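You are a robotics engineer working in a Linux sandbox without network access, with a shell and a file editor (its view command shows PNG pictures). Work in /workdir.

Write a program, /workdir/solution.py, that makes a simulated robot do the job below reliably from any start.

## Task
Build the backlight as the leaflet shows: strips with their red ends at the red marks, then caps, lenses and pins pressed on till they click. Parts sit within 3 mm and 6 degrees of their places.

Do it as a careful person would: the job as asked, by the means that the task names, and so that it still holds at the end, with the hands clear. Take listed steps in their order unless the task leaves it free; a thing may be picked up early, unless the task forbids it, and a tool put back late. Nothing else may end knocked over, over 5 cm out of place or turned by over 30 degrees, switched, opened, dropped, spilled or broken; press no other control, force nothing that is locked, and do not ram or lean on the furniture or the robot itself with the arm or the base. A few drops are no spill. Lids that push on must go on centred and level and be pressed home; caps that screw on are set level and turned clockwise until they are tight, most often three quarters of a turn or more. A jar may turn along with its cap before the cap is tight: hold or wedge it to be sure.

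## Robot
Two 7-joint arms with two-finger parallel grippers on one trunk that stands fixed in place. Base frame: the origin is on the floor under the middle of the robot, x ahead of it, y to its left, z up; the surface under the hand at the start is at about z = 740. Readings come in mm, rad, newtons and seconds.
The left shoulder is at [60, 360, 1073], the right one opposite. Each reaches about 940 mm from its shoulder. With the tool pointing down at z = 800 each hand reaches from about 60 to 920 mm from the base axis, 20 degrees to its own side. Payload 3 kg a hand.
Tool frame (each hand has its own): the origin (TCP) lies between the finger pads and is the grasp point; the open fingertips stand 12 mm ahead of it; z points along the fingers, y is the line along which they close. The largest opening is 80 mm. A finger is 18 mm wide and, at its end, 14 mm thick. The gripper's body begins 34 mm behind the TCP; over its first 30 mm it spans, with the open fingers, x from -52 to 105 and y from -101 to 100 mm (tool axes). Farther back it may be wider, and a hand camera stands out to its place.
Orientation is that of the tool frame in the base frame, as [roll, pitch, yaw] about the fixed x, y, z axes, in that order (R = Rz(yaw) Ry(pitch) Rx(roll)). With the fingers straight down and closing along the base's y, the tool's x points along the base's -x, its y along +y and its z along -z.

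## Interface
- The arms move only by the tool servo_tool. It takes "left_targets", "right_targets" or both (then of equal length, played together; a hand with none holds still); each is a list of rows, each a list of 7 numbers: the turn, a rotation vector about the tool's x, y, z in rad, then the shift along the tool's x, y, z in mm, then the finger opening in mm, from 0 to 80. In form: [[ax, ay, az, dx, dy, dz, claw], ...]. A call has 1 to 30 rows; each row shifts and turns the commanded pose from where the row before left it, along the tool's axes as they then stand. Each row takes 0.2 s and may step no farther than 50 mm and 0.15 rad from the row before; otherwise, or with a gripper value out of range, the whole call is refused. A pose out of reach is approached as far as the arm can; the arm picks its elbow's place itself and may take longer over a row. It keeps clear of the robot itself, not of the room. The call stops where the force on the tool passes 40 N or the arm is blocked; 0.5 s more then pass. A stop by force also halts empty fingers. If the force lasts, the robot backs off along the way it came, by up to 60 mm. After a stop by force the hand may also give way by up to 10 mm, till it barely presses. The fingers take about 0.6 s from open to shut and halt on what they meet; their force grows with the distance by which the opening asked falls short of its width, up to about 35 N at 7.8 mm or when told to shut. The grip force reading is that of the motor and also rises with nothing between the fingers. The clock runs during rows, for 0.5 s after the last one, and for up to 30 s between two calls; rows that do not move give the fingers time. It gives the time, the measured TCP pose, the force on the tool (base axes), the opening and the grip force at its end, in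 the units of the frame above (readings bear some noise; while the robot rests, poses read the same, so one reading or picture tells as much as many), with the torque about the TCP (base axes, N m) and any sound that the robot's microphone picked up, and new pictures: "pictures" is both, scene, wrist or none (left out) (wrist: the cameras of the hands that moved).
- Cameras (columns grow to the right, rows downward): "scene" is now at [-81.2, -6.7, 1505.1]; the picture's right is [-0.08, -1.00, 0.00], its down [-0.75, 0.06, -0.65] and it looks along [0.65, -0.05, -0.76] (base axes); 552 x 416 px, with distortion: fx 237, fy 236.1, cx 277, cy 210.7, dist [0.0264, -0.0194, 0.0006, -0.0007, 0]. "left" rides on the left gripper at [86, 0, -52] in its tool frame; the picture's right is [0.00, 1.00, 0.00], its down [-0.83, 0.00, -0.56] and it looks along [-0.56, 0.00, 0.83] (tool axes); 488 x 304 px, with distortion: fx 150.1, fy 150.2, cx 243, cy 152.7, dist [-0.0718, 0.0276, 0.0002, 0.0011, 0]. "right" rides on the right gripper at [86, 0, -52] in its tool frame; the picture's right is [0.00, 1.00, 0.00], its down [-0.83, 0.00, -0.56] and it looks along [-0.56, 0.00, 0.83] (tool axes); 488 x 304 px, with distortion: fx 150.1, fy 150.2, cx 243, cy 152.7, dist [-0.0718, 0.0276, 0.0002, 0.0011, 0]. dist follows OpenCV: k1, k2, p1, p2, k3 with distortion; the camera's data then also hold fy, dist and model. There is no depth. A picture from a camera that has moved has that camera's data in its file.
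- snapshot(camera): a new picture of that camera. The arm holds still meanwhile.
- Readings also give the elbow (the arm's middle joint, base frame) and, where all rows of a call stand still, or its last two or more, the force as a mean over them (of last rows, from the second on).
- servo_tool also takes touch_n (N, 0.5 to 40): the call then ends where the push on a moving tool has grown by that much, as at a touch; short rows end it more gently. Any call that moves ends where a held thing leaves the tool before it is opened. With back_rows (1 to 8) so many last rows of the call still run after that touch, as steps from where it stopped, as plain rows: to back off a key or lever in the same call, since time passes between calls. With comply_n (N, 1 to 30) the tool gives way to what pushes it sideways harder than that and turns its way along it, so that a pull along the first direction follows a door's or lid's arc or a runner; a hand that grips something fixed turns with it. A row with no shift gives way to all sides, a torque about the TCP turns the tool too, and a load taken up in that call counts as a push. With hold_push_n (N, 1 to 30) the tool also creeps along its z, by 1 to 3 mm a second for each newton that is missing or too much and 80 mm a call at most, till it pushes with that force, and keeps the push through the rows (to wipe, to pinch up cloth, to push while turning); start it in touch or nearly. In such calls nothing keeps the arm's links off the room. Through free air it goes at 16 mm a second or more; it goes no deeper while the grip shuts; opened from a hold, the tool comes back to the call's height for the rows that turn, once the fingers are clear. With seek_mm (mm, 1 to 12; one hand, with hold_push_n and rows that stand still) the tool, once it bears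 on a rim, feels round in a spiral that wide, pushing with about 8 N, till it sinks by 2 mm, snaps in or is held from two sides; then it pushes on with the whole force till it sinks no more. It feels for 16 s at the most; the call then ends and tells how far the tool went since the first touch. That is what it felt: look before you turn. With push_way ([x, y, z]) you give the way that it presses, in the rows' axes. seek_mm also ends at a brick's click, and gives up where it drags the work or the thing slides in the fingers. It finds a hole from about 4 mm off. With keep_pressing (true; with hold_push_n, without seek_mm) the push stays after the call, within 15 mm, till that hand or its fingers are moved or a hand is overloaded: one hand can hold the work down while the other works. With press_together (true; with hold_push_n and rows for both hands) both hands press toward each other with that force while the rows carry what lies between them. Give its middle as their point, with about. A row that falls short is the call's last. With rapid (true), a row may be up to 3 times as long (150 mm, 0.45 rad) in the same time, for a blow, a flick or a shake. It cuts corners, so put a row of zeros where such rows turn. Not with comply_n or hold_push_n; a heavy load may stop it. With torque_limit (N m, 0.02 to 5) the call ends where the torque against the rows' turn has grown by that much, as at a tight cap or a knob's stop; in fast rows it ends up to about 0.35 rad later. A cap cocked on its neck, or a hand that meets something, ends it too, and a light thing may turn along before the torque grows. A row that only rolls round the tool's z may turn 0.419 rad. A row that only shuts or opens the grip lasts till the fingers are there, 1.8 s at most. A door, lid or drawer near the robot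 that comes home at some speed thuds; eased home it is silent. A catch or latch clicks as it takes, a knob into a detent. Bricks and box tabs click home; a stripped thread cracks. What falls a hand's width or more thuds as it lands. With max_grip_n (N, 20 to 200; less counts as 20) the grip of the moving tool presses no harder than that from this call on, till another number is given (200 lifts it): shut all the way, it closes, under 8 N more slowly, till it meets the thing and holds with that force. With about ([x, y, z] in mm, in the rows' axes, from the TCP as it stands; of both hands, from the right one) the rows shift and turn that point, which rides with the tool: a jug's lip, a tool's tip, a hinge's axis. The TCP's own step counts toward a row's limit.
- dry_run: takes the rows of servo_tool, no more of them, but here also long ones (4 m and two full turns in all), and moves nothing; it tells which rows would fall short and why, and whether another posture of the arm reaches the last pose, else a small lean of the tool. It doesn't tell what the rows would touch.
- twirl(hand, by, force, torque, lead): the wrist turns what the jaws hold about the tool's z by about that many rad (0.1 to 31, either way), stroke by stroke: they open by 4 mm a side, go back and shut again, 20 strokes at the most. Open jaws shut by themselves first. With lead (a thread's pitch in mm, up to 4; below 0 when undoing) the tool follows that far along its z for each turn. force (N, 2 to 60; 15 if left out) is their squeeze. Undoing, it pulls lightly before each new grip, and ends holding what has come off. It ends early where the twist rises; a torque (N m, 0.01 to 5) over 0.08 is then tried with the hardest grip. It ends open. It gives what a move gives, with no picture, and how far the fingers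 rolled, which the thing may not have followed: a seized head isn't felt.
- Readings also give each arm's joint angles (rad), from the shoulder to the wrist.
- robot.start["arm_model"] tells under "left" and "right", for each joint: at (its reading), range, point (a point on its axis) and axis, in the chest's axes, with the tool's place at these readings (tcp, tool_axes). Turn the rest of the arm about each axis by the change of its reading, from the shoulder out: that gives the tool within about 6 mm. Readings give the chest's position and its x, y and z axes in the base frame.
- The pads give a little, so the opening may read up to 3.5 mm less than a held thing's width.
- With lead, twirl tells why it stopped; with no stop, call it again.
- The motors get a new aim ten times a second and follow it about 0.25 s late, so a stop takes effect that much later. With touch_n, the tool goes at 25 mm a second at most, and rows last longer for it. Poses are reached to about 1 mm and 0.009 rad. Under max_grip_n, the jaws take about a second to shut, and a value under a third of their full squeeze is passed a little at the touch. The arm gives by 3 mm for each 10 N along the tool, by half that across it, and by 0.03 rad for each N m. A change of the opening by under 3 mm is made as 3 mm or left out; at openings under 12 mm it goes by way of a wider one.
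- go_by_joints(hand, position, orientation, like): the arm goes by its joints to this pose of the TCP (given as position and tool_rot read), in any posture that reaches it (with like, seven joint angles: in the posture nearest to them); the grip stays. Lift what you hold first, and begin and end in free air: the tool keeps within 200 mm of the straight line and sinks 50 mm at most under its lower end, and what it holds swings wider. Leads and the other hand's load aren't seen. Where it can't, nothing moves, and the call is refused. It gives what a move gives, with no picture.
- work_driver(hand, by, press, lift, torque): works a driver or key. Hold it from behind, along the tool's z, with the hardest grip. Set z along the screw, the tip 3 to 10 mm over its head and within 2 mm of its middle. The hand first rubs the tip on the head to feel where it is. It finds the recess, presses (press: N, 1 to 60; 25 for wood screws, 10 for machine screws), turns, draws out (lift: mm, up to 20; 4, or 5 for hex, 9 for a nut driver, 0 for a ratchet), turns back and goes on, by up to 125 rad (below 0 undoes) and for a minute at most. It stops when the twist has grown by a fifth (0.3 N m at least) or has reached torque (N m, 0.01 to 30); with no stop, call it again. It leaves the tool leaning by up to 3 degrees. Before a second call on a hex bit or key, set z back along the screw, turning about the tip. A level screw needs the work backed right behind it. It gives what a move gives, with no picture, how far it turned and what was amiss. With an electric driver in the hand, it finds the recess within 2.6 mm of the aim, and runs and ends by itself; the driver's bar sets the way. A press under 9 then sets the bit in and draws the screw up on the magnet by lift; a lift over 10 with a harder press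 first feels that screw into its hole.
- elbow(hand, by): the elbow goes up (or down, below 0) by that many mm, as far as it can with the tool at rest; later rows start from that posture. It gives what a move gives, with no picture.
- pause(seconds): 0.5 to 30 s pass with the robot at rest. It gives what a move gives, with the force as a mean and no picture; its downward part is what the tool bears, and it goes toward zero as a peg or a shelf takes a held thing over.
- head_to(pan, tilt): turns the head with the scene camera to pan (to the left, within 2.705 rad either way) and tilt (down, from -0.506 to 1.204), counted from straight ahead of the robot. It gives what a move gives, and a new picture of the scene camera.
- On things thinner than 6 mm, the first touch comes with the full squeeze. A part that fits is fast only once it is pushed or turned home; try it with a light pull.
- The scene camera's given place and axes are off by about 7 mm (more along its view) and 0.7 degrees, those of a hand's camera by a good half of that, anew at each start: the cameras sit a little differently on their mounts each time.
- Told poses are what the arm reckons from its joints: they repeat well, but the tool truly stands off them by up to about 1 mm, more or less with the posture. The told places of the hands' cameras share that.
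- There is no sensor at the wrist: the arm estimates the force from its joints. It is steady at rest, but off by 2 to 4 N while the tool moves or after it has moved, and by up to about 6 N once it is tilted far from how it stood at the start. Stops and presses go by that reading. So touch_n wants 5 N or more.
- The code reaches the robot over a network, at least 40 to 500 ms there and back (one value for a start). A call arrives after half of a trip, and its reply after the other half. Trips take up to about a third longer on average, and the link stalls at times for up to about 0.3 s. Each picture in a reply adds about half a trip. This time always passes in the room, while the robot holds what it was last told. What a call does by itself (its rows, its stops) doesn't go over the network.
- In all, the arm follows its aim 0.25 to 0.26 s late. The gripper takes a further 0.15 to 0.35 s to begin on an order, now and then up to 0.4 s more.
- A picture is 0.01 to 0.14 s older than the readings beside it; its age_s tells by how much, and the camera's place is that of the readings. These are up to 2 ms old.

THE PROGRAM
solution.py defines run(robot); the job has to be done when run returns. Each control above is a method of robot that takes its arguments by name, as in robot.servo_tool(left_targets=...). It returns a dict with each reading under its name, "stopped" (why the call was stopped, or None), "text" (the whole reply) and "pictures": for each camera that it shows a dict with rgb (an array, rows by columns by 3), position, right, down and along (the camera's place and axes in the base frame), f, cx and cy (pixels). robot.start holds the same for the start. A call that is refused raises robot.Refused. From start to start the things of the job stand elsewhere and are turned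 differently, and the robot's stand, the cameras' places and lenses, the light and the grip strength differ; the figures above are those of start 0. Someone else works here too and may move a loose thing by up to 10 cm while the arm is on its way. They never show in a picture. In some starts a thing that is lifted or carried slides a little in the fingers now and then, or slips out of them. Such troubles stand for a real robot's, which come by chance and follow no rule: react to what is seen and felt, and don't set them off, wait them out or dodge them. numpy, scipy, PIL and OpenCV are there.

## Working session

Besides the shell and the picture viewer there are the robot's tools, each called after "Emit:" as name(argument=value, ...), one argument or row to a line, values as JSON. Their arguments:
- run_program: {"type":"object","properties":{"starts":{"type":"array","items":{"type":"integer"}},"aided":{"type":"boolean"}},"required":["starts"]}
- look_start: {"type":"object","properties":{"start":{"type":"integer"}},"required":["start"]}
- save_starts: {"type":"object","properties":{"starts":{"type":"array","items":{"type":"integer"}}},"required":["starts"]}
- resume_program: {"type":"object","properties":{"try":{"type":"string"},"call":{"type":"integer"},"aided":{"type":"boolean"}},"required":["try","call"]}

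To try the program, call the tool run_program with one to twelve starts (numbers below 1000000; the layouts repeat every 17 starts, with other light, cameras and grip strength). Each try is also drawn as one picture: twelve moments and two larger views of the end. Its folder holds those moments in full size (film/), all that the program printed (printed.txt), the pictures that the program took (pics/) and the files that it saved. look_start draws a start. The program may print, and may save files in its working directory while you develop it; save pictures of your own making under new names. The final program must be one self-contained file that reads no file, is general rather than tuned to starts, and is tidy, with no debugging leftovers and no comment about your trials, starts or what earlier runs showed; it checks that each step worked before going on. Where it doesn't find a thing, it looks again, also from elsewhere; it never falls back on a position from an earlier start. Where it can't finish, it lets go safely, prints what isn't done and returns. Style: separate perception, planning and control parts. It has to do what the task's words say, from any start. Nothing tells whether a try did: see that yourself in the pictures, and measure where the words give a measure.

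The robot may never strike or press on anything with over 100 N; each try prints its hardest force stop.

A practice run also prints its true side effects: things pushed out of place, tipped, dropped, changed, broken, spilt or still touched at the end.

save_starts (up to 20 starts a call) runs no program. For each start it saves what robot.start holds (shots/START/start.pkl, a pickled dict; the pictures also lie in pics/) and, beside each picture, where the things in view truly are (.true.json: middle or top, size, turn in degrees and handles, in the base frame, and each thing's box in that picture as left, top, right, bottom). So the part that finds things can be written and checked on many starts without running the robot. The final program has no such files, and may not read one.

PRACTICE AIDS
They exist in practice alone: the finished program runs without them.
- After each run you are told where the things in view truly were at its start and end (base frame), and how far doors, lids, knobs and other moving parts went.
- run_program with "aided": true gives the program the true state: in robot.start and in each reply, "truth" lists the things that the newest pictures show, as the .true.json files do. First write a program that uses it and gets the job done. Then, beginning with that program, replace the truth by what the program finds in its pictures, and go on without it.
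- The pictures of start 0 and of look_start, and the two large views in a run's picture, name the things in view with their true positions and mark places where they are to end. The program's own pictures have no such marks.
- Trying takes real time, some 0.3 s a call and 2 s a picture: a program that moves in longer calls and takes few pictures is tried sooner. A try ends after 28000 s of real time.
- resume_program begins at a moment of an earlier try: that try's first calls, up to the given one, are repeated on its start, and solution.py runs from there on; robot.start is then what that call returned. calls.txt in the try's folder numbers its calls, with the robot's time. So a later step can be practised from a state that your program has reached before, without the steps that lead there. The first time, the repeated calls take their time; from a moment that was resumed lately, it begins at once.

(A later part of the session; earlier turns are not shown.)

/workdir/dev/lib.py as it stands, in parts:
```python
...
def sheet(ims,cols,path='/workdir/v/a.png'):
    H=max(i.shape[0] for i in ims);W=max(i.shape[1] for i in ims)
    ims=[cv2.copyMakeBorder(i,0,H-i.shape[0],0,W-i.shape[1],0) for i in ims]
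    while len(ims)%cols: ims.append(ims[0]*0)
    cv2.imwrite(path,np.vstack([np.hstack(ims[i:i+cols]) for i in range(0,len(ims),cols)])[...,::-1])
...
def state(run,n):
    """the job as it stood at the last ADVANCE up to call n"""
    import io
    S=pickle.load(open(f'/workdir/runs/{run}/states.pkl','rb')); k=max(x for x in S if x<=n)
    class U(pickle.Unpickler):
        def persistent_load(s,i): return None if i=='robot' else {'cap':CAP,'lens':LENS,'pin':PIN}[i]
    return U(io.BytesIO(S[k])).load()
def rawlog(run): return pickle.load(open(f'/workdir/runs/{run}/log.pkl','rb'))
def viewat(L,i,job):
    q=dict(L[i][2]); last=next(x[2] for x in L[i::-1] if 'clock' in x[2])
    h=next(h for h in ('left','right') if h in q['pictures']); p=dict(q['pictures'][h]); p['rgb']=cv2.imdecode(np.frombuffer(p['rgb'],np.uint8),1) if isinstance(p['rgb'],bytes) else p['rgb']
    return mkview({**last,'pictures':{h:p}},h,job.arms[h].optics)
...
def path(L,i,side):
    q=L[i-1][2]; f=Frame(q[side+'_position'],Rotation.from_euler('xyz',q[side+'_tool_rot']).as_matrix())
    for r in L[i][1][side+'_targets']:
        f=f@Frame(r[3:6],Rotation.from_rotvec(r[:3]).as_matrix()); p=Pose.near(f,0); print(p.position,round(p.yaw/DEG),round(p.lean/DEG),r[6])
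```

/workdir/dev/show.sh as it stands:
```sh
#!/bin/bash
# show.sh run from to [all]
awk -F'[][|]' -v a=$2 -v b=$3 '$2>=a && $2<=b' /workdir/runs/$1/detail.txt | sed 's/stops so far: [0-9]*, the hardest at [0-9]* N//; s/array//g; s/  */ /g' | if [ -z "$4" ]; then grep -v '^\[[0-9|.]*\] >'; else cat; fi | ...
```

Emit:
run_program(
  starts=[300,301,302,303,304,305,306,307,308,309,310,311],
  aided=true,
)

```text
start 300: the program ran to its end; ended at 736 s after 178 calls; force stops 0; side effects: none; picture: runs/036_start300/film.png
truly, at the start (base frame, mm): backlight chassis middle [636.0, -151.0, 750.0], turned 173.0 degrees; diode strip middle [662.0, -314.0, 762.0], turned 3.0 degrees; diode strip middle [665.0, -364.0, 762.0], turned 3.0 degrees; diode strip middle [667.0, -414.0, 762.0], turned 3.0 degrees; retaining cap middle [711.0, -580.0, 745.0], turned 1.0 degrees; retaining cap middle [706.0, -610.0, 745.0], turned 16.0 degrees; retaining cap middle [549.0, -490.0, 745.0], turned 25.0 degrees; retaining cap middle [542.0, -597.0, 745.0], turned -127.0 degrees; diode lens middle [815.0, 257.0, 756.0], turned -100.0 degrees; diode lens middle [805.0, 218.0, 756.0], turned -79.0 degrees; diode lens middle [714.0, 93.0, 744.0], turned -90.0 degrees; diode lens middle [752.0, 251.0, 756.0], turned -79.0 degrees; diode lens middle [757.0, 160.0, 756.0], turned -133.0 degrees; diode lens middle [762.0, 11.0, 744.0], turned -23.0 degrees; diode lens middle [707.0, 242.0, 756.0], turned -79.0 degrees; diode lens middle [714.0, 201.0, 756.0], turned -79.0 degrees
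truly, at the end (base frame, mm): backlight chassis middle [636.0, -152.0, 750.0], turned 173.0 degrees; diode strip middle [644.0, -92.0, 755.0], turned 173.0 degrees; diode strip middle [636.0, -151.0, 755.0], turned 173.0 degrees; diode strip middle [629.0, -211.0, 755.0], turned 173.0 degrees; retaining cap middle [542.0, -597.0, 745.0], turned -127.0 degrees; diode lens middle [815.0, 257.0, 756.0], turned -100.0 degrees; diode lens middle [805.0, 218.0, 756.0], turned -79.0 degrees; diode lens middle [714.0, 93.0, 744.0], turned -90.0 degrees; diode lens middle [752.0, 251.0, 756.0], turned -79.0 degrees; diode lens middle [757.0, 160.0, 756.0], turned -133.0 degrees; diode lens middle [762.0, 11.0, 744.0], turned -23.0 degrees; diode lens middle [707.0, 242.0, 756.0], turned -79.0 degrees; diode lens middle [714.0, 201.0, 756.0], turned -79.0 degrees; diode lens middle [707.0, 33.0, 744.0], turned 176.0 degrees; support pin middle [553.0, 64.0, 746.0], turned -111.0 degrees; support pin middle [477.0, 64.0, 746.0], turned 25.0 degrees
[34|167] DROP 1 (-37,103) yaw 147 tilt 10 z 4..44
[53|252] DROP 2 (-16,17) yaw 69 tilt 0 z 19..28
[82|361] DROP 3 (0,1) yaw -0 tilt 0 z 11..20
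[102|442] DROP 4 (2,0) yaw 0 tilt 0 z 21..30
[132|555] DROP 5 (-7,80) yaw 22 tilt 10 z 4..36
[153|637] DROP 6 (-4,65) yaw 11 tilt 10 z 6..28
[178|736] END laid 3
[178|736] wall 1559 calls 178

start 301: the program ran to its end; ended at 528 s after 147 calls; force stops 0; side effects: none; picture: runs/036_start301/film.png
truly, at the start (base frame, mm): backlight chassis middle [583.0, 1.0, 750.0], turned -18.0 degrees; diode strip middle [675.0, -199.0, 762.0], turned 8.0 degrees; diode strip middle [682.0, -249.0, 762.0], turned 8.0 degrees; diode strip middle [689.0, -298.0, 762.0], turned 8.0 degrees; retaining cap middle [761.0, -368.0, 757.0], turned -90.0 degrees; retaining cap middle [761.0, -408.0, 757.0], turned -90.0 degrees; retaining cap middle [491.0, -371.0, 745.0], turned -7.0 degrees; retaining cap middle [695.0, -460.0, 745.0], turned -45.0 degrees; retaining cap middle [489.0, -275.0, 745.0], turned -44.0 degrees; retaining cap middle [569.0, -468.0, 745.0], turned 154.0 degrees; diode lens middle [760.0, 326.0, 756.0], turned -8.0 degrees; diode lens middle [896.0, 278.0, 744.0], turned -115.0 degrees; diode lens middle [804.0, 261.0, 744.0], turned -90.0 degrees; diode lens middle [594.0, 388.0, 744.0], turned -62.0 degrees; diode lens middle [741.0, 263.0, 756.0], turned 142.0 degrees; diode lens middle [701.0, 228.0, 756.0], turned -90.0 degrees
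truly, at the end (base frame, mm): backlight chassis middle [582.0, 1.0, 750.0], turned -18.0 degrees; diode strip middle [628.0, -34.0, 759.0], turned -11.0 degrees; diode strip middle [633.0, -58.0, 761.0], turned -9.0 degrees; diode strip middle [601.0, 58.0, 755.0], turned -18.0 degrees; retaining cap middle [491.0, -371.0, 745.0], turned -7.0 degrees; retaining cap middle [489.0, -275.0, 745.0], turned -44.0 degrees; diode lens middle [760.0, 326.0, 756.0], turned -8.0 degrees; diode lens middle [804.0, 261.0, 744.0], turned -90.0 degrees; diode lens middle [594.0, 388.0, 744.0], turned -62.0 degrees; diode lens middle [741.0, 263.0, 756.0], turned 142.0 degrees; diode lens middle [701.0, 228.0, 756.0], turned -90.0 degrees; diode lens middle [635.0, 349.0, 744.0], turned -103.0 degrees; diode lens middle [655.0, 270.0, 756.0], turned -90.0 degrees; diode lens middle [595.0, 179.0, 744.0], turned 95.0 degrees; support pin middle [505.0, 242.0, 746.0], turned -110.0 degrees; support pin middle [511.0, 184.0, 746.0], turned -1.0 degrees
[31|131] DROP 1 (54,-19) yaw 7 tilt 13 z 4..34
[54|204] DROP 2 (54,-19) yaw 7 tilt 13 z 4..34
[79|283] no strip that can be taken is in sight.
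[101|350] no strip that can be taken is in sight.
[113|381] no strip that can be taken is in sight.
[123|422] no strip that can be taken is in sight.
[136|468] no strip that can be taken is in sight.
[146|509] no strip that can be taken is in sight.
[147|528] END laid 1
[147|528] wall 1160 calls 147

start 302: the program ran to its end; ended at 711 s after 193 calls; force stops 0; side effects: none; picture: runs/036_start302/film.png
truly, at the start (base frame, mm): backlight chassis middle [619.0, -9.0, 750.0], turned -93.0 degrees; diode strip middle [673.0, -221.0, 762.0], turned 1.0 degrees; diode strip middle [674.0, -271.0, 762.0], turned 1.0 degrees; diode strip middle [674.0, -321.0, 762.0], turned 1.0 degrees; retaining cap middle [690.0, -537.0, 745.0], turned 60.0 degrees; retaining cap middle [665.0, -502.0, 745.0], turned 152.0 degrees; retaining cap middle [507.0, -369.0, 745.0], turned 114.0 degrees; retaining cap middle [477.0, -415.0, 745.0], turned -33.0 degrees; diode lens middle [808.0, 371.0, 744.0], turned 24.0 degrees; diode lens middle [780.0, 173.0, 744.0], turned 18.0 degrees; diode lens middle [797.0, 213.0, 744.0], turned -106.0 degrees; diode lens middle [769.0, 428.0, 744.0], turned -131.0 degrees; diode lens middle [701.0, 270.0, 756.0], turned -90.0 degrees; diode lens middle [555.0, 249.0, 744.0], turned -135.0 degrees; diode lens middle [655.0, 270.0, 756.0], turned -90.0 degrees; diode lens middle [655.0, 228.0, 756.0], turned -90.0 degrees
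truly, at the end (base frame, mm): backlight chassis middle [619.0, -9.0, 750.0], turned -93.0 degrees; diode strip middle [559.0, -6.0, 755.0], turned -93.0 degrees; diode strip middle [619.0, -9.0, 755.0], turned -93.0 degrees; diode strip middle [679.0, -11.0, 755.0], turned -93.0 degrees; retaining cap middle [850.0, -342.0, 745.0], turned 48.0 degrees; retaining cap middle [772.0, -366.0, 745.0], turned 120.0 degrees; retaining cap middle [507.0, -369.0, 745.0], turned 114.0 degrees; retaining cap middle [477.0, -415.0, 745.0], turned -33.0 degrees; diode lens middle [808.0, 371.0, 744.0], turned 24.0 degrees; diode lens middle [780.0, 173.0, 744.0], turned 18.0 degrees; diode lens middle [797.0, 213.0, 744.0], turned -106.0 degrees; diode lens middle [769.0, 428.0, 744.0], turned -131.0 degrees; diode lens middle [701.0, 270.0, 756.0], turned -90.0 degrees; diode lens middle [555.0, 249.0, 744.0], turned -135.0 degrees; diode lens middle [655.0, 270.0, 756.0], turned -90.0 degrees; diode lens middle [655.0, 228.0, 756.0], turned -90.0 degrees
[35|153] DROP 1 (36,-40) yaw 17 tilt 9 z 7..32
[55|233] DROP 2 (27,-48) yaw 13 tilt 11 z 6..32
[91|346] DROP 3 (6,1) yaw 4 tilt 0 z 21..30
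[112|426] DROP 4 (-1,-1) yaw -0 tilt 0 z 11..20
[144|534] DROP 5 (183,68) yaw 55 tilt 1 z 17..31
[166|615] DROP 6 (80,75) yaw 15 tilt 3 z 10..31
[193|711] END laid 3
[193|711] wall 1580 calls 193

start 303: the program ran to its end; ended at 1513 s after 766 calls; force stops 0; side effects: none; picture: runs/036_start303/film.png
truly, at the start (base frame, mm): backlight chassis middle [694.0, -2.0, 750.0], turned -170.0 degrees; diode strip middle [689.0, -201.0, 762.0], turned 0.0 degrees; diode strip middle [689.0, -251.0, 762.0], turned 0.0 degrees; diode strip middle [688.0, -301.0, 762.0], turned 0.0 degrees; retaining cap middle [891.0, -517.0, 745.0], turned 16.0 degrees; retaining cap middle [898.0, -363.0, 745.0], turned 86.0 degrees; retaining cap middle [862.0, -341.0, 745.0], turned -75.0 degrees; retaining cap middle [504.0, -367.0, 745.0], turned -1.0 degrees; retaining cap middle [579.0, -508.0, 745.0], turned -121.0 degrees; diode lens middle [846.0, 304.0, 756.0], turned 82.0 degrees; diode lens middle [824.0, 161.0, 744.0], turned -98.0 degrees; diode lens middle [887.0, 367.0, 744.0], turned -127.0 degrees; diode lens middle [801.0, 270.0, 756.0], turned -90.0 degrees; diode lens middle [802.0, 195.0, 749.0], turned -1.0 degrees; diode lens middle [763.0, 423.0, 744.0], turned -125.0 degrees; diode lens middle [745.0, 279.0, 756.0], turned -33.0 degrees
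truly, at the end (base frame, mm): backlight chassis middle [697.0, -7.0, 750.0], turned -171.0 degrees; diode strip middle [697.0, -8.0, 755.0], turned -171.0 degrees; diode strip middle [688.0, 52.0, 755.0], turned -171.0 degrees; diode strip middle [693.0, 25.0, 749.0], turned -174.0 degrees; retaining cap middle [504.0, -367.0, 745.0], turned -1.0 degrees; diode lens middle [846.0, 304.0, 756.0], turned 82.0 degrees; diode lens middle [824.0, 161.0, 744.0], turned -98.0 degrees; diode lens middle [801.0, 270.0, 756.0], turned -90.0 degrees; diode lens middle [802.0, 195.0, 749.0], turned -1.0 degrees; diode lens middle [763.0, 423.0, 744.0], turned -125.0 degrees; diode lens middle [745.0, 279.0, 756.0], turned -33.0 degrees; diode lens middle [764.0, 214.0, 756.0], turned -138.0 degrees; support pin middle [631.0, 395.0, 746.0], turned 1.0 degrees; support pin middle [561.0, 227.0, 746.0], turned -27.0 degrees
[37|145] DROP 1 (27,127) yaw -140 tilt 0 z 18..29
[57|212] DROP 2 (1,-45) yaw 0 tilt 25 z 4..21
[73|275] a strip is not where it was.
[86|324] a strip is not where it was.
[107|388] the strip has shifted in the hand.
[204|530] the strip did not go over its studs.
[228|602] the strip does not lie flat on its rib.
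[261|693] DROP 3 (-1,-36) yaw -3 tilt 180 z 4..13
[280|760] DROP 4 (17,56) yaw -72 tilt 2 z 11..32
[372|905] the strip did not go over its studs.
[455|1031] the strip did not go over its studs.
[536|1154] the strip did not go over its studs.
[616|1274] the strip did not go over its studs.
[703|1404] the strip did not go over its studs.
[766|1513] Not done: strip at (0, 60), cap at (-118, -60), cap at (135, -60), cap at (-118, 0), cap at (135, 0), cap at (
[766|1513] clock cap
[766|1513] wall 3872 calls 766

start 304: the program ran to its end; ended at 800 s after 217 calls; force stops 0; side effects: none; picture: runs/036_start304/film.png
truly, at the start (base frame, mm): backlight chassis middle [612.0, 7.0, 750.0], turned -91.0 degrees; diode strip middle [693.0, -229.0, 762.0], turned -2.0 degrees; diode strip middle [691.0, -279.0, 762.0], turned -2.0 degrees; diode strip middle [689.0, -329.0, 762.0], turned -2.0 degrees; retaining cap middle [719.0, -396.0, 757.0], turned -86.0 degrees; retaining cap middle [815.0, -485.0, 745.0], turned -98.0 degrees; retaining cap middle [674.0, -399.0, 757.0], turned -86.0 degrees; retaining cap middle [779.0, -423.0, 745.0], turned -147.0 degrees; retaining cap middle [560.0, -368.0, 745.0], turned 63.0 degrees; retaining cap middle [501.0, -400.0, 745.0], turned -80.0 degrees; diode lens middle [881.0, 214.0, 744.0], turned 99.0 degrees; diode lens middle [747.0, 270.0, 756.0], turned -90.0 degrees; diode lens middle [793.0, 198.0, 744.0], turned -104.0 degrees; diode lens middle [701.0, 312.0, 756.0], turned -90.0 degrees; diode lens middle [701.0, 270.0, 756.0], turned -90.0 degrees; diode lens middle [701.0, 228.0, 756.0], turned -90.0 degrees
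truly, at the end (base frame, mm): backlight chassis middle [611.0, 7.0, 750.0], turned -91.0 degrees; diode strip middle [552.0, 7.0, 755.0], turned -91.0 degrees; diode strip middle [611.0, 7.0, 755.0], turned -91.0 degrees; diode strip middle [692.0, -129.0, 757.0], turned -53.0 degrees; retaining cap middle [560.0, -368.0, 745.0], turned 63.0 degrees; retaining cap middle [501.0, -400.0, 745.0], turned -80.0 degrees; diode lens middle [881.0, 214.0, 744.0], turned 99.0 degrees; diode lens middle [747.0, 270.0, 756.0], turned -90.0 degrees; diode lens middle [793.0, 198.0, 744.0], turned -104.0 degrees; diode lens middle [701.0, 312.0, 756.0], turned -90.0 degrees; diode lens middle [701.0, 270.0, 756.0], turned -90.0 degrees; diode lens middle [701.0, 228.0, 756.0], turned -90.0 degrees; diode lens middle [604.0, 292.0, 756.0], turned -121.0 degrees; diode lens middle [626.0, 209.0, 756.0], turned -134.0 degrees; support pin middle [412.0, 287.0, 746.0], turned 154.0 degrees; support pin middle [558.0, 236.0, 746.0], turned 34.0 degrees
[35|147] DROP 1 (165,42) yaw 64 tilt 6 z 18..31
[57|226] DROP 2 (119,15) yaw 46 tilt 0 z 19..28
[89|328] DROP 3 (75,14) yaw 21 tilt 9 z 4..34
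[109|406] DROP 4 (-3,-15) yaw -0 tilt 23 z 4..21
[138|502] DROP 5 (143,71) yaw 39 tilt 19 z 13..38
[159|576] the fingers did not find what was seen.
[173|610] no strip that can be taken is in sight.
[183|652] no strip that can be taken is in sight.
[194|697] no strip that can be taken is in sight.
[204|739] no strip that can be taken is in sight.
[216|782] no strip that can be taken is in sight.
[217|800] END laid 2
[217|800] wall 1824 calls 217

start 305: the program ran to its end; ended at 777 s after 222 calls; force stops 0; side effects: none; picture: runs/036_start305/film.png
truly, at the start (base frame, mm): backlight chassis middle [713.0, -3.0, 750.0], turned -94.0 degrees; diode strip middle [673.0, -222.0, 762.0], turned 0.0 degrees; diode strip middle [673.0, -272.0, 762.0], turned 0.0 degrees; diode strip middle [673.0, -322.0, 762.0], turned 0.0 degrees; retaining cap middle [644.0, -377.0, 757.0], turned -85.0 degrees; retaining cap middle [648.0, -417.0, 757.0], turned -85.0 degrees; retaining cap middle [569.0, -373.0, 745.0], turned -40.0 degrees; retaining cap middle [618.0, -466.0, 745.0], turned -15.0 degrees; diode lens middle [676.0, 415.0, 744.0], turned -90.0 degrees; diode lens middle [859.0, 208.0, 744.0], turned -82.0 degrees; diode lens middle [821.0, 216.0, 744.0], turned -102.0 degrees; diode lens middle [741.0, 331.0, 756.0], turned -2.0 degrees; diode lens middle [701.0, 270.0, 756.0], turned -90.0 degrees; diode lens middle [699.0, 202.0, 749.0], turned 0.0 degrees; diode lens middle [607.0, 311.0, 756.0], turned 83.0 degrees; diode lens middle [655.0, 270.0, 756.0], turned -90.0 degrees
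truly, at the end (base frame, mm): backlight chassis middle [712.0, -4.0, 750.0], turned -94.0 degrees; diode strip middle [652.0, 0.0, 755.0], turned -94.0 degrees; diode strip middle [697.0, -12.0, 752.0], turned -93.0 degrees; diode strip middle [796.0, -5.0, 748.0], turned -96.0 degrees; retaining cap middle [569.0, -373.0, 745.0], turned -40.0 degrees; diode lens middle [859.0, 208.0, 744.0], turned -82.0 degrees; diode lens middle [821.0, 216.0, 744.0], turned -102.0 degrees; diode lens middle [741.0, 331.0, 756.0], turned -2.0 degrees; diode lens middle [701.0, 270.0, 756.0], turned -90.0 degrees; diode lens middle [699.0, 202.0, 749.0], turned 0.0 degrees; diode lens middle [655.0, 270.0, 756.0], turned -90.0 degrees; diode lens middle [655.0, 228.0, 756.0], turned -90.0 degrees; support pin middle [488.0, 180.0, 746.0], turned 157.0 degrees; cap board middle [646.0, -397.0, 746.0], turned -85.0 degrees; strip rest middle [673.0, -272.0, 749.0], turned -90.0 degrees; lens holder middle [678.0, 270.0, 746.0], turned -90.0 degrees
[37|150] DROP 1 (86,-47) yaw 37 tilt 1 z 18..31
[59|227] DROP 2 (83,-47) yaw 34 tilt 1 z 18..31
[90|330] DROP 3 (8,-15) yaw 1 tilt 24 z 4..21
[110|403] the fingers did not find what was seen.
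[129|461] the fingers did not find what was seen.
[148|520] the fingers did not find what was seen.
[165|582] DROP 4 (-4,83) yaw -2 tilt 0 z 4..13
[185|660] the fingers did not find what was seen.
[202|715] the fingers did not find what was seen.
[219|770] the fingers did not find what was seen.
[222|777] END laid 1
[222|777] wall 1725 calls 222

start 306: the program ran to its end; ended at 919 s after 256 calls; force stops 0; side effects: none; picture: runs/036_start306/film.png
truly, at the start (base frame, mm): backlight chassis middle [563.0, -34.0, 750.0], turned 17.0 degrees; diode strip middle [673.0, -222.0, 762.0], turned 0.0 degrees; diode strip middle [673.0, -272.0, 762.0], turned 0.0 degrees; diode strip middle [673.0, -322.0, 762.0], turned 0.0 degrees; retaining cap middle [761.0, -405.0, 757.0], turned -107.0 degrees; retaining cap middle [805.0, -533.0, 745.0], turned -76.0 degrees; retaining cap middle [707.0, -400.0, 757.0], turned -1.0 degrees; retaining cap middle [614.0, -530.0, 745.0], turned -27.0 degrees; retaining cap middle [496.0, -370.0, 745.0], turned 28.0 degrees; retaining cap middle [562.0, -460.0, 745.0], turned -83.0 degrees; diode lens middle [690.0, 357.0, 744.0], turned -50.0 degrees; diode lens middle [791.0, 376.0, 744.0], turned -75.0 degrees; diode lens middle [805.0, 232.0, 744.0], turned 5.0 degrees; diode lens middle [746.0, 380.0, 744.0], turned 30.0 degrees; diode lens middle [701.0, 270.0, 756.0], turned -90.0 degrees; diode lens middle [701.0, 228.0, 756.0], turned -90.0 degrees
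truly, at the end (base frame, mm): backlight chassis middle [563.0, -34.0, 750.0], turned 17.0 degrees; diode strip middle [546.0, 23.0, 755.0], turned 17.0 degrees; diode strip middle [599.0, -100.0, 760.0], turned 10.0 degrees; diode strip middle [563.0, -34.0, 755.0], turned 17.0 degrees; retaining cap middle [496.0, -370.0, 745.0], turned 28.0 degrees; retaining cap middle [562.0, -460.0, 745.0], turned -83.0 degrees; diode lens middle [791.0, 376.0, 744.0], turned -75.0 degrees; diode lens middle [805.0, 232.0, 744.0], turned 5.0 degrees; diode lens middle [746.0, 380.0, 744.0], turned 30.0 degrees; diode lens middle [701.0, 270.0, 756.0], turned -90.0 degrees; diode lens middle [701.0, 228.0, 756.0], turned -90.0 degrees; diode lens middle [535.0, 255.0, 744.0], turned 78.0 degrees; diode lens middle [655.0, 270.0, 756.0], turned -90.0 degrees; diode lens middle [653.0, 159.0, 744.0], turned 153.0 degrees; cap board middle [712.0, -411.0, 746.0], turned -107.0 degrees; strip rest middle [673.0, -272.0, 749.0], turned -90.0 degrees
[31|145] DROP 1 (18,-41) yaw -7 tilt 4 z 4..32
[53|224] DROP 2 (16,-73) yaw -8 tilt 56 z 4..37
[68|286] a strip is not where it was.
[94|362] a strip is not where it was.
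[107|414] a strip is not where it was.
[126|479] DROP 3 (1,0) yaw 0 tilt 0 z 11..20
[148|553] DROP 4 (-1,-1) yaw -1 tilt 0 z 21..30
[177|643] a strip is not where it was.
[190|694] a strip is not where it was.
[208|751] a strip is not where it was.
[223|804] a strip is not where it was.
[237|855] a strip is not where it was.
[251|907] a strip is not where it was.
[256|919] END laid 2
[256|919] wall 2034 calls 256

start 307: the program ran to its end; ended at 892 s after 241 calls; force stops 0; side effects: none; picture: runs/036_start307/film.png
truly, at the start (base frame, mm): backlight chassis middle [501.0, -53.0, 750.0], turned 11.0 degrees; diode strip middle [673.0, -222.0, 762.0], turned 0.0 degrees; diode strip middle [673.0, -272.0, 762.0], turned 0.0 degrees; diode strip middle [673.0, -322.0, 762.0], turned 0.0 degrees; retaining cap middle [739.0, -506.0, 745.0], turned -44.0 degrees; retaining cap middle [676.0, -381.0, 757.0], turned -91.0 degrees; retaining cap middle [551.0, -495.0, 745.0], turned 125.0 degrees; retaining cap middle [499.0, -395.0, 745.0], turned -49.0 degrees; retaining cap middle [593.0, -547.0, 745.0], turned -174.0 degrees; diode lens middle [815.0, 360.0, 744.0], turned -74.0 degrees; diode lens middle [756.0, 177.0, 756.0], turned -124.0 degrees; diode lens middle [892.0, 254.0, 744.0], turned -84.0 degrees; diode lens middle [658.0, 426.0, 744.0], turned -85.0 degrees; diode lens middle [718.0, 203.0, 756.0], turned -124.0 degrees; diode lens middle [696.0, 130.0, 749.0], turned 142.0 degrees; diode lens middle [704.0, 263.0, 756.0], turned -124.0 degrees
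truly, at the end (base frame, mm): backlight chassis middle [500.0, -55.0, 750.0], turned 11.0 degrees; diode strip middle [488.0, 4.0, 755.0], turned 11.0 degrees; diode strip middle [512.0, -114.0, 755.0], turned 11.0 degrees; diode strip middle [500.0, -55.0, 755.0], turned 11.0 degrees; retaining cap middle [780.0, -390.0, 745.0], turned -160.0 degrees; retaining cap middle [676.0, -381.0, 757.0], turned -91.0 degrees; retaining cap middle [499.0, -395.0, 745.0], turned -49.0 degrees; diode lens middle [815.0, 360.0, 744.0], turned -74.0 degrees; diode lens middle [756.0, 177.0, 756.0], turned -124.0 degrees; diode lens middle [718.0, 203.0, 756.0], turned -124.0 degrees; diode lens middle [696.0, 130.0, 749.0], turned 142.0 degrees; diode lens middle [704.0, 263.0, 756.0], turned -124.0 degrees; diode lens middle [680.0, 228.0, 756.0], turned -124.0 degrees; diode lens middle [657.0, 194.0, 756.0], turned -124.0 degrees; support pin middle [522.0, 281.0, 746.0], turned -145.0 degrees; support pin middle [628.0, 234.0, 760.0], turned -124.0 degrees
[33|147] DROP 1 (0,60) yaw -0 tilt 0 z 11..20
[53|227] DROP 2 (-1,61) yaw -0 tilt 0 z 11..20
[85|338] DROP 3 (40,-77) yaw -3 tilt 2 z 11..29
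[106|417] DROP 4 (39,-80) yaw -3 tilt 2 z 11..29
[141|542] DROP 5 (40,-129) yaw 1 tilt 0 z 0..9
[168|637] no strip that can be taken is in sight.
[190|712] DROP 6 (-1,60) yaw -0 tilt 0 z 11..20
[216|808] no strip that can be taken is in sight.
[241|892] END laid 3
[241|892] wall 1823 calls 241

start 308: the program ran to its end; ended at 659 s after 180 calls; force stops 0; side effects: none; picture: runs/036_start308/film.png
truly, at the start (base frame, mm): backlight chassis middle [694.0, -14.0, 750.0], turned 89.0 degrees; diode strip middle [673.0, -222.0, 762.0], turned 0.0 degrees; diode strip middle [673.0, -272.0, 762.0], turned 0.0 degrees; diode strip middle [673.0, -322.0, 762.0], turned 0.0 degrees; retaining cap middle [805.0, -494.0, 745.0], turned -99.0 degrees; retaining cap middle [663.0, -364.0, 757.0], turned 111.0 degrees; retaining cap middle [681.0, -462.0, 745.0], turned 157.0 degrees; retaining cap middle [622.0, -399.0, 757.0], turned -72.0 degrees; retaining cap middle [704.0, -488.0, 745.0], turned -65.0 degrees; diode lens middle [819.0, 251.0, 744.0], turned 179.0 degrees; diode lens middle [812.0, 190.0, 744.0], turned 23.0 degrees; diode lens middle [770.0, 187.0, 744.0], turned -18.0 degrees; diode lens middle [701.0, 312.0, 756.0], turned -90.0 degrees; diode lens middle [733.0, 276.0, 756.0], turned 81.0 degrees; diode lens middle [701.0, 228.0, 756.0], turned -90.0 degrees; diode lens middle [689.0, 358.0, 744.0], turned 71.0 degrees
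truly, at the end (base frame, mm): backlight chassis middle [695.0, -14.0, 750.0], turned 89.0 degrees; diode strip middle [634.0, -13.0, 755.0], turned 89.0 degrees; diode strip middle [694.0, -14.0, 755.0], turned 89.0 degrees; diode strip middle [755.0, -15.0, 755.0], turned 89.0 degrees; diode lens middle [819.0, 251.0, 744.0], turned 179.0 degrees; diode lens middle [701.0, 312.0, 756.0], turned -90.0 degrees; diode lens middle [733.0, 276.0, 756.0], turned 81.0 degrees; diode lens middle [701.0, 228.0, 756.0], turned -90.0 degrees; diode lens middle [689.0, 358.0, 744.0], turned 71.0 degrees; diode lens middle [655.0, 270.0, 756.0], turned -90.0 degrees; diode lens middle [655.0, 228.0, 756.0], turned -90.0 degrees; support pin middle [742.0, 398.0, 746.0], turned 33.0 degrees; support pin middle [536.0, 212.0, 746.0], turned 177.0 degrees; cap board middle [662.0, -396.0, 746.0], turned -92.0 degrees; strip rest middle [673.0, -272.0, 749.0], turned -90.0 degrees; lens holder middle [678.0, 270.0, 746.0], turned -90.0 degrees
[31|144] DROP 1 (-55,47) yaw -24 tilt 2 z 11..29
[51|220] DROP 2 (-47,55) yaw -25 tilt 4 z 10..30
[81|322] DROP 3 (-83,5) yaw -29 tilt 2 z 11..30
[102|395] DROP 4 (0,1) yaw 0 tilt 0 z 11..20
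[135|499] DROP 5 (-172,-16) yaw -48 tilt 7 z 6..41
[155|573] DROP 6 (1,-60) yaw 0 tilt 0 z 11..20
[180|659] END laid 3
[180|659] wall 1494 calls 180

start 309: the program ran to its end; ended at 667 s after 187 calls; force stops 0; side effects: none; picture: runs/036_start309/film.png
truly, at the start (base frame, mm): backlight chassis middle [607.0, 89.0, 750.0], turned -87.0 degrees; diode strip middle [673.0, -122.0, 762.0], turned 0.0 degrees; diode strip middle [673.0, -172.0, 762.0], turned 0.0 degrees; diode strip middle [673.0, -222.0, 762.0], turned 0.0 degrees; retaining cap middle [612.0, -320.0, 757.0], turned 69.0 degrees; retaining cap middle [570.0, -339.0, 757.0], turned 123.0 degrees; retaining cap middle [702.0, -288.0, 745.0], turned 49.0 degrees; retaining cap middle [523.0, -375.0, 745.0], turned 45.0 degrees; diode lens middle [800.0, 455.0, 744.0], turned 155.0 degrees; diode lens middle [747.0, 370.0, 756.0], turned -90.0 degrees; diode lens middle [781.0, 237.0, 744.0], turned 87.0 degrees; diode lens middle [691.0, 461.0, 744.0], turned 90.0 degrees; diode lens middle [701.0, 370.0, 756.0], turned -90.0 degrees; diode lens middle [701.0, 328.0, 756.0], turned -90.0 degrees; diode lens middle [522.0, 376.0, 744.0], turned 33.0 degrees; diode lens middle [642.0, 376.0, 756.0], turned 31.0 degrees
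truly, at the end (base frame, mm): backlight chassis middle [608.0, 88.0, 750.0], turned -87.0 degrees; diode strip middle [548.0, 85.0, 755.0], turned -87.0 degrees; diode strip middle [608.0, 89.0, 755.0], turned -87.0 degrees; diode strip middle [668.0, 91.0, 755.0], turned -87.0 degrees; retaining cap middle [612.0, -320.0, 757.0], turned 69.0 degrees; retaining cap middle [570.0, -339.0, 757.0], turned 123.0 degrees; retaining cap middle [523.0, -375.0, 745.0], turned 45.0 degrees; diode lens middle [800.0, 455.0, 744.0], turned 155.0 degrees; diode lens middle [747.0, 370.0, 756.0], turned -90.0 degrees; diode lens middle [781.0, 237.0, 744.0], turned 87.0 degrees; diode lens middle [701.0, 328.0, 756.0], turned -90.0 degrees; support pin middle [460.0, 218.0, 746.0], turned 11.0 degrees; cap board middle [558.0, -328.0, 746.0], turned -102.0 degrees; lens holder middle [678.0, 370.0, 746.0], turned -90.0 degrees
[33|144] DROP 1 (194,43) yaw 79 tilt 1 z 18..28
[57|226] DROP 2 (148,15) yaw 63 tilt 8 z 19..31
[88|329] DROP 3 (201,42) yaw 66 tilt 1 z 18..28
[107|402] DROP 4 (113,64) yaw 40 tilt 4 z 9..33
[136|499] DROP 5 (65,66) yaw 14 tilt 2 z 10..30
[161|583] DROP 6 (1,61) yaw 0 tilt 0 z 11..20
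[187|667] END laid 3
[187|667] wall 1568 calls 187

start 310: the program ran to its end; ended at 904 s after 273 calls; force stops 1, the hardest at 40 N; side effects: none; picture: runs/036_start310/film.png
truly, at the start (base frame, mm): backlight chassis middle [641.0, -55.0, 750.0], turned -96.0 degrees; diode strip middle [759.0, -277.0, 762.0], turned -3.0 degrees; diode strip middle [756.0, -326.0, 762.0], turned -3.0 degrees; diode strip middle [754.0, -376.0, 762.0], turned -3.0 degrees; retaining cap middle [710.0, -454.0, 757.0], turned -90.0 degrees; retaining cap middle [648.0, -458.0, 757.0], turned -77.0 degrees; retaining cap middle [598.0, -505.0, 745.0], turned -82.0 degrees; diode lens middle [731.0, 262.0, 756.0], turned 22.0 degrees; diode lens middle [751.0, 220.0, 756.0], turned -90.0 degrees; diode lens middle [751.0, 178.0, 756.0], turned -90.0 degrees; diode lens middle [655.0, 342.0, 744.0], turned 80.0 degrees; diode lens middle [705.0, 220.0, 756.0], turned -90.0 degrees; diode lens middle [688.0, 181.0, 756.0], turned 127.0 degrees; support pin middle [507.0, 190.0, 746.0], turned 108.0 degrees; support pin middle [485.0, 110.0, 746.0], turned -25.0 degrees; lens holder middle [728.0, 220.0, 746.0], turned -90.0 degrees
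truly, at the end (base frame, mm): backlight chassis middle [643.0, -54.0, 750.0], turned -96.0 degrees; diode strip middle [583.0, -48.0, 755.0], turned -96.0 degrees; diode strip middle [643.0, -54.0, 755.0], turned -96.0 degrees; diode strip middle [681.0, -52.0, 747.0], turned -96.0 degrees; diode lens middle [731.0, 262.0, 756.0], turned 22.0 degrees; diode lens middle [751.0, 220.0, 756.0], turned -90.0 degrees; diode lens middle [751.0, 178.0, 756.0], turned -90.0 degrees; diode lens middle [655.0, 342.0, 744.0], turned 80.0 degrees; diode lens middle [705.0, 220.0, 756.0], turned -90.0 degrees; diode lens middle [688.0, 181.0, 756.0], turned 127.0 degrees; support pin middle [507.0, 190.0, 746.0], turned 108.0 degrees; support pin middle [485.0, 110.0, 746.0], turned -25.0 degrees; cap board middle [710.0, -474.0, 746.0], turned -90.0 degrees
[34|141] DROP 1 (-4,-46) yaw -0 tilt 23 z 4..21
[52|208] the fingers did not find what was seen.
[69|264] the fingers did not find what was seen.
[88|321] the fingers did not find what was seen.
[108|386] DROP 2 (171,94) yaw 61 tilt 6 z 9..39
[139|479] DROP 3 (-6,36) yaw -0 tilt 175 z -3..18
[158|546] the fingers did not find what was seen.
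[177|604] the fingers did not find what was seen.
[195|660] the fingers did not find what was seen.
[212|716] the fingers did not find what was seen.
[233|776] the fingers did not find what was seen.
[255|839] DROP 4 (-1,-60) yaw -0 tilt 0 z 11..20
[269|896] a strip is not where it was.
[273|904] END laid 1
[273|904] wall 1854 calls 273

start 311: the program ran to its end; ended at 719 s after 185 calls; force stops 0; side effects: none; picture: runs/036_start311/film.png
truly, at the start (base frame, mm): backlight chassis middle [614.0, -8.0, 750.0], turned -93.0 degrees; diode strip middle [731.0, -236.0, 762.0], turned 0.0 degrees; diode strip middle [731.0, -286.0, 762.0], turned 0.0 degrees; diode strip middle [731.0, -336.0, 762.0], turned 0.0 degrees; retaining cap middle [830.0, -478.0, 745.0], turned 90.0 degrees; retaining cap middle [557.0, -383.0, 757.0], turned -162.0 degrees; retaining cap middle [786.0, -482.0, 745.0], turned 99.0 degrees; retaining cap middle [494.0, -384.0, 757.0], turned -96.0 degrees; retaining cap middle [613.0, -514.0, 745.0], turned -142.0 degrees; diode lens middle [804.0, 295.0, 744.0], turned -111.0 degrees; diode lens middle [742.0, 299.0, 756.0], turned -91.0 degrees; diode lens middle [758.0, 23.0, 744.0], turned -90.0 degrees; diode lens middle [697.0, 342.0, 756.0], turned -91.0 degrees; diode lens middle [696.0, 300.0, 756.0], turned -91.0 degrees; diode lens middle [683.0, 238.0, 756.0], turned 58.0 degrees; diode lens middle [651.0, 343.0, 756.0], turned -91.0 degrees
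truly, at the end (base frame, mm): backlight chassis middle [611.0, -11.0, 750.0], turned -93.0 degrees; diode strip middle [551.0, -8.0, 755.0], turned -93.0 degrees; diode strip middle [611.0, -11.0, 755.0], turned -93.0 degrees; diode strip middle [671.0, -14.0, 755.0], turned -93.0 degrees; retaining cap middle [557.0, -383.0, 757.0], turned -162.0 degrees; retaining cap middle [494.0, -384.0, 757.0], turned -96.0 degrees; diode lens middle [804.0, 295.0, 744.0], turned -111.0 degrees; diode lens middle [742.0, 299.0, 756.0], turned -91.0 degrees; diode lens middle [758.0, 23.0, 744.0], turned -90.0 degrees; diode lens middle [697.0, 342.0, 756.0], turned -91.0 degrees; diode lens middle [696.0, 300.0, 756.0], turned -91.0 degrees; diode lens middle [683.0, 238.0, 756.0], turned 58.0 degrees; diode lens middle [651.0, 343.0, 756.0], turned -91.0 degrees; diode lens middle [650.0, 301.0, 756.0], turned -91.0 degrees; diode lens middle [609.0, 265.0, 756.0], turned -96.0 degrees; support pin middle [457.0, 221.0, 746.0], turned 22.0 degrees
[33|153] DROP 1 (196,109) yaw 82 tilt 1 z 18..28
[53|234] DROP 2 (-1,-60) yaw 0 tilt 0 z 11..20
[84|348] DROP 3 (156,80) yaw 54 tilt 3 z 15..34
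[103|425] DROP 4 (0,59) yaw 0 tilt 0 z 11..20
[135|540] DROP 5 (144,94) yaw 42 tilt 3 z 13..34
[156|622] DROP 6 (98,83) yaw 29 tilt 3 z 13..32
[185|719] END laid 3
[185|719] wall 1581 calls 185
```

```bash
cd /workdir; cat src/*.py > solution.py; W=200 dev/show.sh 036_start305 90 222 | grep -v "chassis (\|SURVEY" | head -60
```

```text
[90|329.9] !! DROP 3 (8,-15) yaw 1 tilt 24 z 4..21
[91|332.6] EXTRA 0 90 [697.0, -12.0, 752.0] -93.0 24 [744.0, 761.0]
[92|338.3] EXTRA 32 90 [697.0, -12.0, 752.0] -93.0 24 [744.0, 761.0]
[94|344.7] EXTRA 32 -90 [697.0, -12.0, 752.0] -93.0 24 [744.0, 761.0]
[104|373.9] FOUND [ 9.6 -12.9 10.1] [15.2 -0.4 0.5] [320. -17.2 19.8] [-1.5 -0.1 93.9]
[104|373.9] ADVANCE None
[107|398.2] lower left (706,129,764.8 y-93 l1) over -1.6 xy [-0.2 -0.5] yaw -0.24 F [ 0.7 -0.5 2.2] 
[110|402.8] !! Trying again: the fingers did not find what was seen.
[121|431.6] ADVANCE None
[126|456.8] lower left (706,128,764.8 y-93 l1) over -1.6 xy [-0.4 -0.3] yaw -0.01 F [0.5 0.9 1.8] 
[129|461.3] !! Trying again: the fingers did not find what was seen.
[142|491.5] ADVANCE None
[145|515.7] lower left (706,130,764.0 y-93 l0) over 0.4 xy [0.6 0.2] yaw -0.02 F [ 0.3 -0.9 0.4] 
[148|520.2] !! Trying again: the fingers did not find what was seen.
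[159|548.5] ADVANCE None
[161|571.3] lower right (691,-322,768.2 y180 l-0) over -0.5 xy [0.7 0.3] yaw -0.08 F [-1.2 -2.2 4.3] 
[162|572.8] grip 18.7 [18.7 -0. 7. ] seating
[165|581.8] !! DROP 4 (-4,83) yaw -2 tilt 0 z 4..13
[166|584.3] EXTRA 0 90 [796.0, -6.0, 748.0] -96.0 0 [744.0, 753.0]
[167|590.0] EXTRA 32 90 [796.0, -6.0, 748.0] -96.0 0 [744.0, 753.0]
[168|596.1] EXTRA 32 -90 [796.0, -6.0, 748.0] -96.0 0 [744.0, 753.0]
[178|627.2] FOUND [ 9.2 -13.1 10.8] [14.9 -0.3 0.9] [-4.5 85. 7. ] [ 6.4 -0.8 -2.4]
[178|627.2] ADVANCE None
[182|655.6] lower left (706,129,765.5 y-93 l0) over -1.8 xy [ 0. -0.7] yaw -0.01 F [ 1. -0.7 0.5] 
[185|660.0] !! Trying again: the fingers did not find what was seen.
[196|687.5] ADVANCE None
[199|710.7] lower left (705,129,765.2 y-93 l0) over -2.1 xy [-0.1 -0.2] yaw -0.16 F [-0.1 0. 0. ] 
[202|715.1] !! Trying again: the fingers did not find what was seen.
[213|743.2] ADVANCE None
[216|765.4] lower left (706,129,763.3 y-93 l0) over -0.3 xy [0. 0.2] yaw 0.1 F [ 0.2 -0.6 0. ] 
[219|769.9] !! Trying again: the fingers did not find what was seen.
[222|776.6] !! END laid 1
```

```bash
cd /workdir; W=200 dev/show.sh 036_start310 34 273 | grep -v "chassis (\|SURVEY\|EXTRA\|ADVANCE" | head -70
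```

```text
[34|140.8] !! DROP 1 (-4,-46) yaw -0 tilt 23 z 4..21
[47|182.2] FOUND [309.6 143.4 20.3] [-1.5 -0.2 92.4] [ -4.4 -46.1 10.5] [-12.1 -0. -0.2] [259.6 141.3 20.2] [-1.2 -0.1 92.4]
[49|204.1] lower right (609,96,763.7 y84 l-0) over -0.4 xy [-0.4 -0.5] yaw 0.12 F [-0.7 0.1 0. ] touch 
[52|208.3] !! Trying again: the fingers did not find what was seen.
[66|259.7] lower right (609,96,765.0 y84 l-0) over -1.7 xy [-0.2 -0.3] yaw 0.12 F [-0.2 0.5 -0.5] 
[69|264.0] !! Trying again: the fingers did not find what was seen.
[85|317.1] lower right (608,95,766.5 y84 l0) over -2.5 xy [0.6 0.5] yaw 0.12 F [1.2 0.8 2.5] 
[88|321.3] !! Trying again: the fingers did not find what was seen.
[104|376.3] lower right (756,-326,768.3 y177 l0) over 0.2 xy [-0.1 0. ] yaw 0.21 F [-0.9 2.1 0.1] 
[105|377.9] grip 18.7 [-0.1 0. 7.7] seating
[108|385.9] !! DROP 2 (171,94) yaw 61 tilt 6 z 9..39
[123|426.1] FOUND [ -4.2 -46.6 10.6] [-13.9 -0.2 -0.1] [171.1 93.2 21.7] [-2.7 -3.9 60.3] [309.2 143.6 19.6] [-1. -0.2 92.4]
[125|447.1] lower right (731,-244,770.9 y144 l-4) over 0.6 xy [ 0.2 -0.1] yaw 0.2 F [-0.8 0.7 0.4] 
[126|448.6] grip 18.7 [18.3 -0. 8.1] seating
[127|452.0] in hand (([-0.7, -0.1, -0.1]), ([-1.7, 0.4, 0.1]))
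[128|453.9] chassis None
[128|453.9] in hand (([0.7, 0. , 0.4]), ([-1.5, -0.5, -0. ]))
[129|456.2] lower right (638,-72,761.3 y84 l0) over 0.6 xy [0.8 0.2] yaw 0.02 F [-0.1 0.1 4.1] 
[133|462.5] LAID
[135|469.2] lower right (753,-376,768.2 y177 l0) over 0.5 xy [-0.7 0.2] yaw 0.13 F [-0.7 0.2 0. ] 
[136|470.6] grip 18.7 [-0.7 0. 8. ] seating
[139|479.3] !! DROP 3 (-6,36) yaw -0 tilt 175 z -3..18
[153|522.5] FOUND [ -3.9 -46.8 10.4] [-12.3 -0.2 -0. ]
[155|542.1] lower right (609,96,765.5 y84 l-0) over -2.0 xy [-0.5 0.1] yaw 0.29 F [0.7 0.7 0. ] 
[158|546.3] !! Trying again: the fingers did not find what was seen.
[174|600.0] lower right (609,96,765.0 y84 l-0) over -1.6 xy [ 0.3 -0.6] yaw 0.03 F [ 0.4 -0.3 1.4] 
[177|604.2] !! Trying again: the fingers did not find what was seen.
[192|656.5] lower right (610,96,765.5 y84 l-0) over -1.7 xy [-0.2 0.4] yaw 0.2 F [ 0.7 0.3 -0.1] 
[195|660.4] !! Trying again: the fingers did not find what was seen.
[209|712.1] lower right (610,95,764.0 y84 l-0) over -0.7 xy [0.3 0.3] yaw -0.25 F [ 0.6 -0.2 0.4] 
[212|716.4] !! Trying again: the fingers did not find what was seen.
[230|772.1] lower right (610,96,765.0 y84 l-0) over -1.6 xy [0.2 0.7] yaw -0.1 F [1.6 1. 1.2] 
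[233|776.1] !! Trying again: the fingers did not find what was seen.
[251|831.4] lower right (610,97,765.6 y84 l0) over -1.9 xy [0.1 0.4] yaw -0.07 F [1.1 0.7 0.2] 
[252|832.8] grip 12.6 [-142.4 0. 13.1] seating
[255|839.4] !! DROP 4 (-1,-60) yaw -0 tilt 0 z 11..20
[268|880.8] FOUND [ -0.8 -60.1 13.5] [-0.5 -0.1 0.1] [-16.8 -1.7 23.7] [-0.1 1.3 0.4]
[269|895.7] !! Trying again: a strip is not where it was.
[273|903.8] !! END laid 1
```

```bash
cd /workdir; W=220 dev/show.sh 036_start305 104 111 all; python3 - <<'E'
import sys; sys.path.insert(0,'/workdir/dev')
from lib import *
for run,ns in (('036_start305',(107,108,109,110,145,146,147)),('036_start310',(49,50,51,251,252))):
    L=rawlog(run)
    for n in ns:
        k=L[n][1]; q=L[n][2]; h='left' if 'left_targets' in k else 'right'
        print(run,n,h,[r[6] for r in k[h+'_targets']][-1],q[h+'_opening'],q[h+'_grasp_force'],q[h+'_contact_force'],q['stopped'])
ims=[]
for run,ns in (('036_start305',(91,92,94,106)),('036_start310',(140,141,142,48))):
    L=rawlog(run); job=state(run,ns[0])
    for n in ns:
        try: v=viewat(L,n,job)
        except StopIteration: print('nopic',n); continue
        ims.append((v.rgb*v.optics.gain).clip(0,255).astype(np.uint8))
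sheet(ims,3)
E
```

```text
[104|373.9] SURVEY 740.5 {'cha': (713, -4, -94), 'lea': (876, -52, 2), 'hol': (678, 270, 0), 'boa': (646, -397, 5), 'rac': (674, -272, 0)} strips 2 {'cap': 6, 'lens': 9, 'pin': 5} pin[ 587.3 -241.8 765. ] t90 y-83 q0.58 
[104|373.9] FOUND [ 9.6 -12.9 10.1] [15.2 -0.4 0.5] [320. -17.2 19.8] [-1.5 -0.1 93.9]
[104|373.9] ADVANCE None
[107|398.2] lower left (706,129,764.8 y-93 l1) over -1.6 xy [-0.2 -0.5] yaw -0.24 F [ 0.7 -0.5 2.2] 
[110|402.8] !! Trying again: the fingers did not find what was seen.
036_start305 107 left 28.0 29.8 0.3 [0.7, -0.5, 2.2] None
036_start305 108 left 0.0 17.5 47.7 [0.6, -0.7, 2.9] None
036_start305 109 left 28.0 27.5 0.0 [-0.1, -0.6, 3.5] None
036_start305 110 left 28.0 27.5 0.0 [-0.2, 1.3, 0.5] None
036_start305 145 left 28.0 27.5 0.0 [0.3, -0.9, 0.4] None
036_start305 146 left 0.0 17.5 47.7 [0.4, -0.9, 0.3] None
036_start305 147 left 28.0 27.5 0.1 [0.4, -0.8, 0.4] None
036_start310 49 right 28.0 29.6 0.1 [-0.7, 0.1, 0.0] stopped in row 10 (right hand): the force on the tool passed its limit at 40 N (the readings are from after the stop); the commanded pose is now the measured one
036_start310 50 right 0.0 17.4 51.2 [-0.8, 0.0, -0.2] None
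036_start310 51 right 28.0 28.3 0.0 [-0.9, -0.1, -0.4] None
036_start310 251 right 28.0 28.6 0.0 [1.1, 0.7, 0.2] None
036_start310 252 right 0.0 12.6 50.7 [2.4, -0.2, 8.3] None
```

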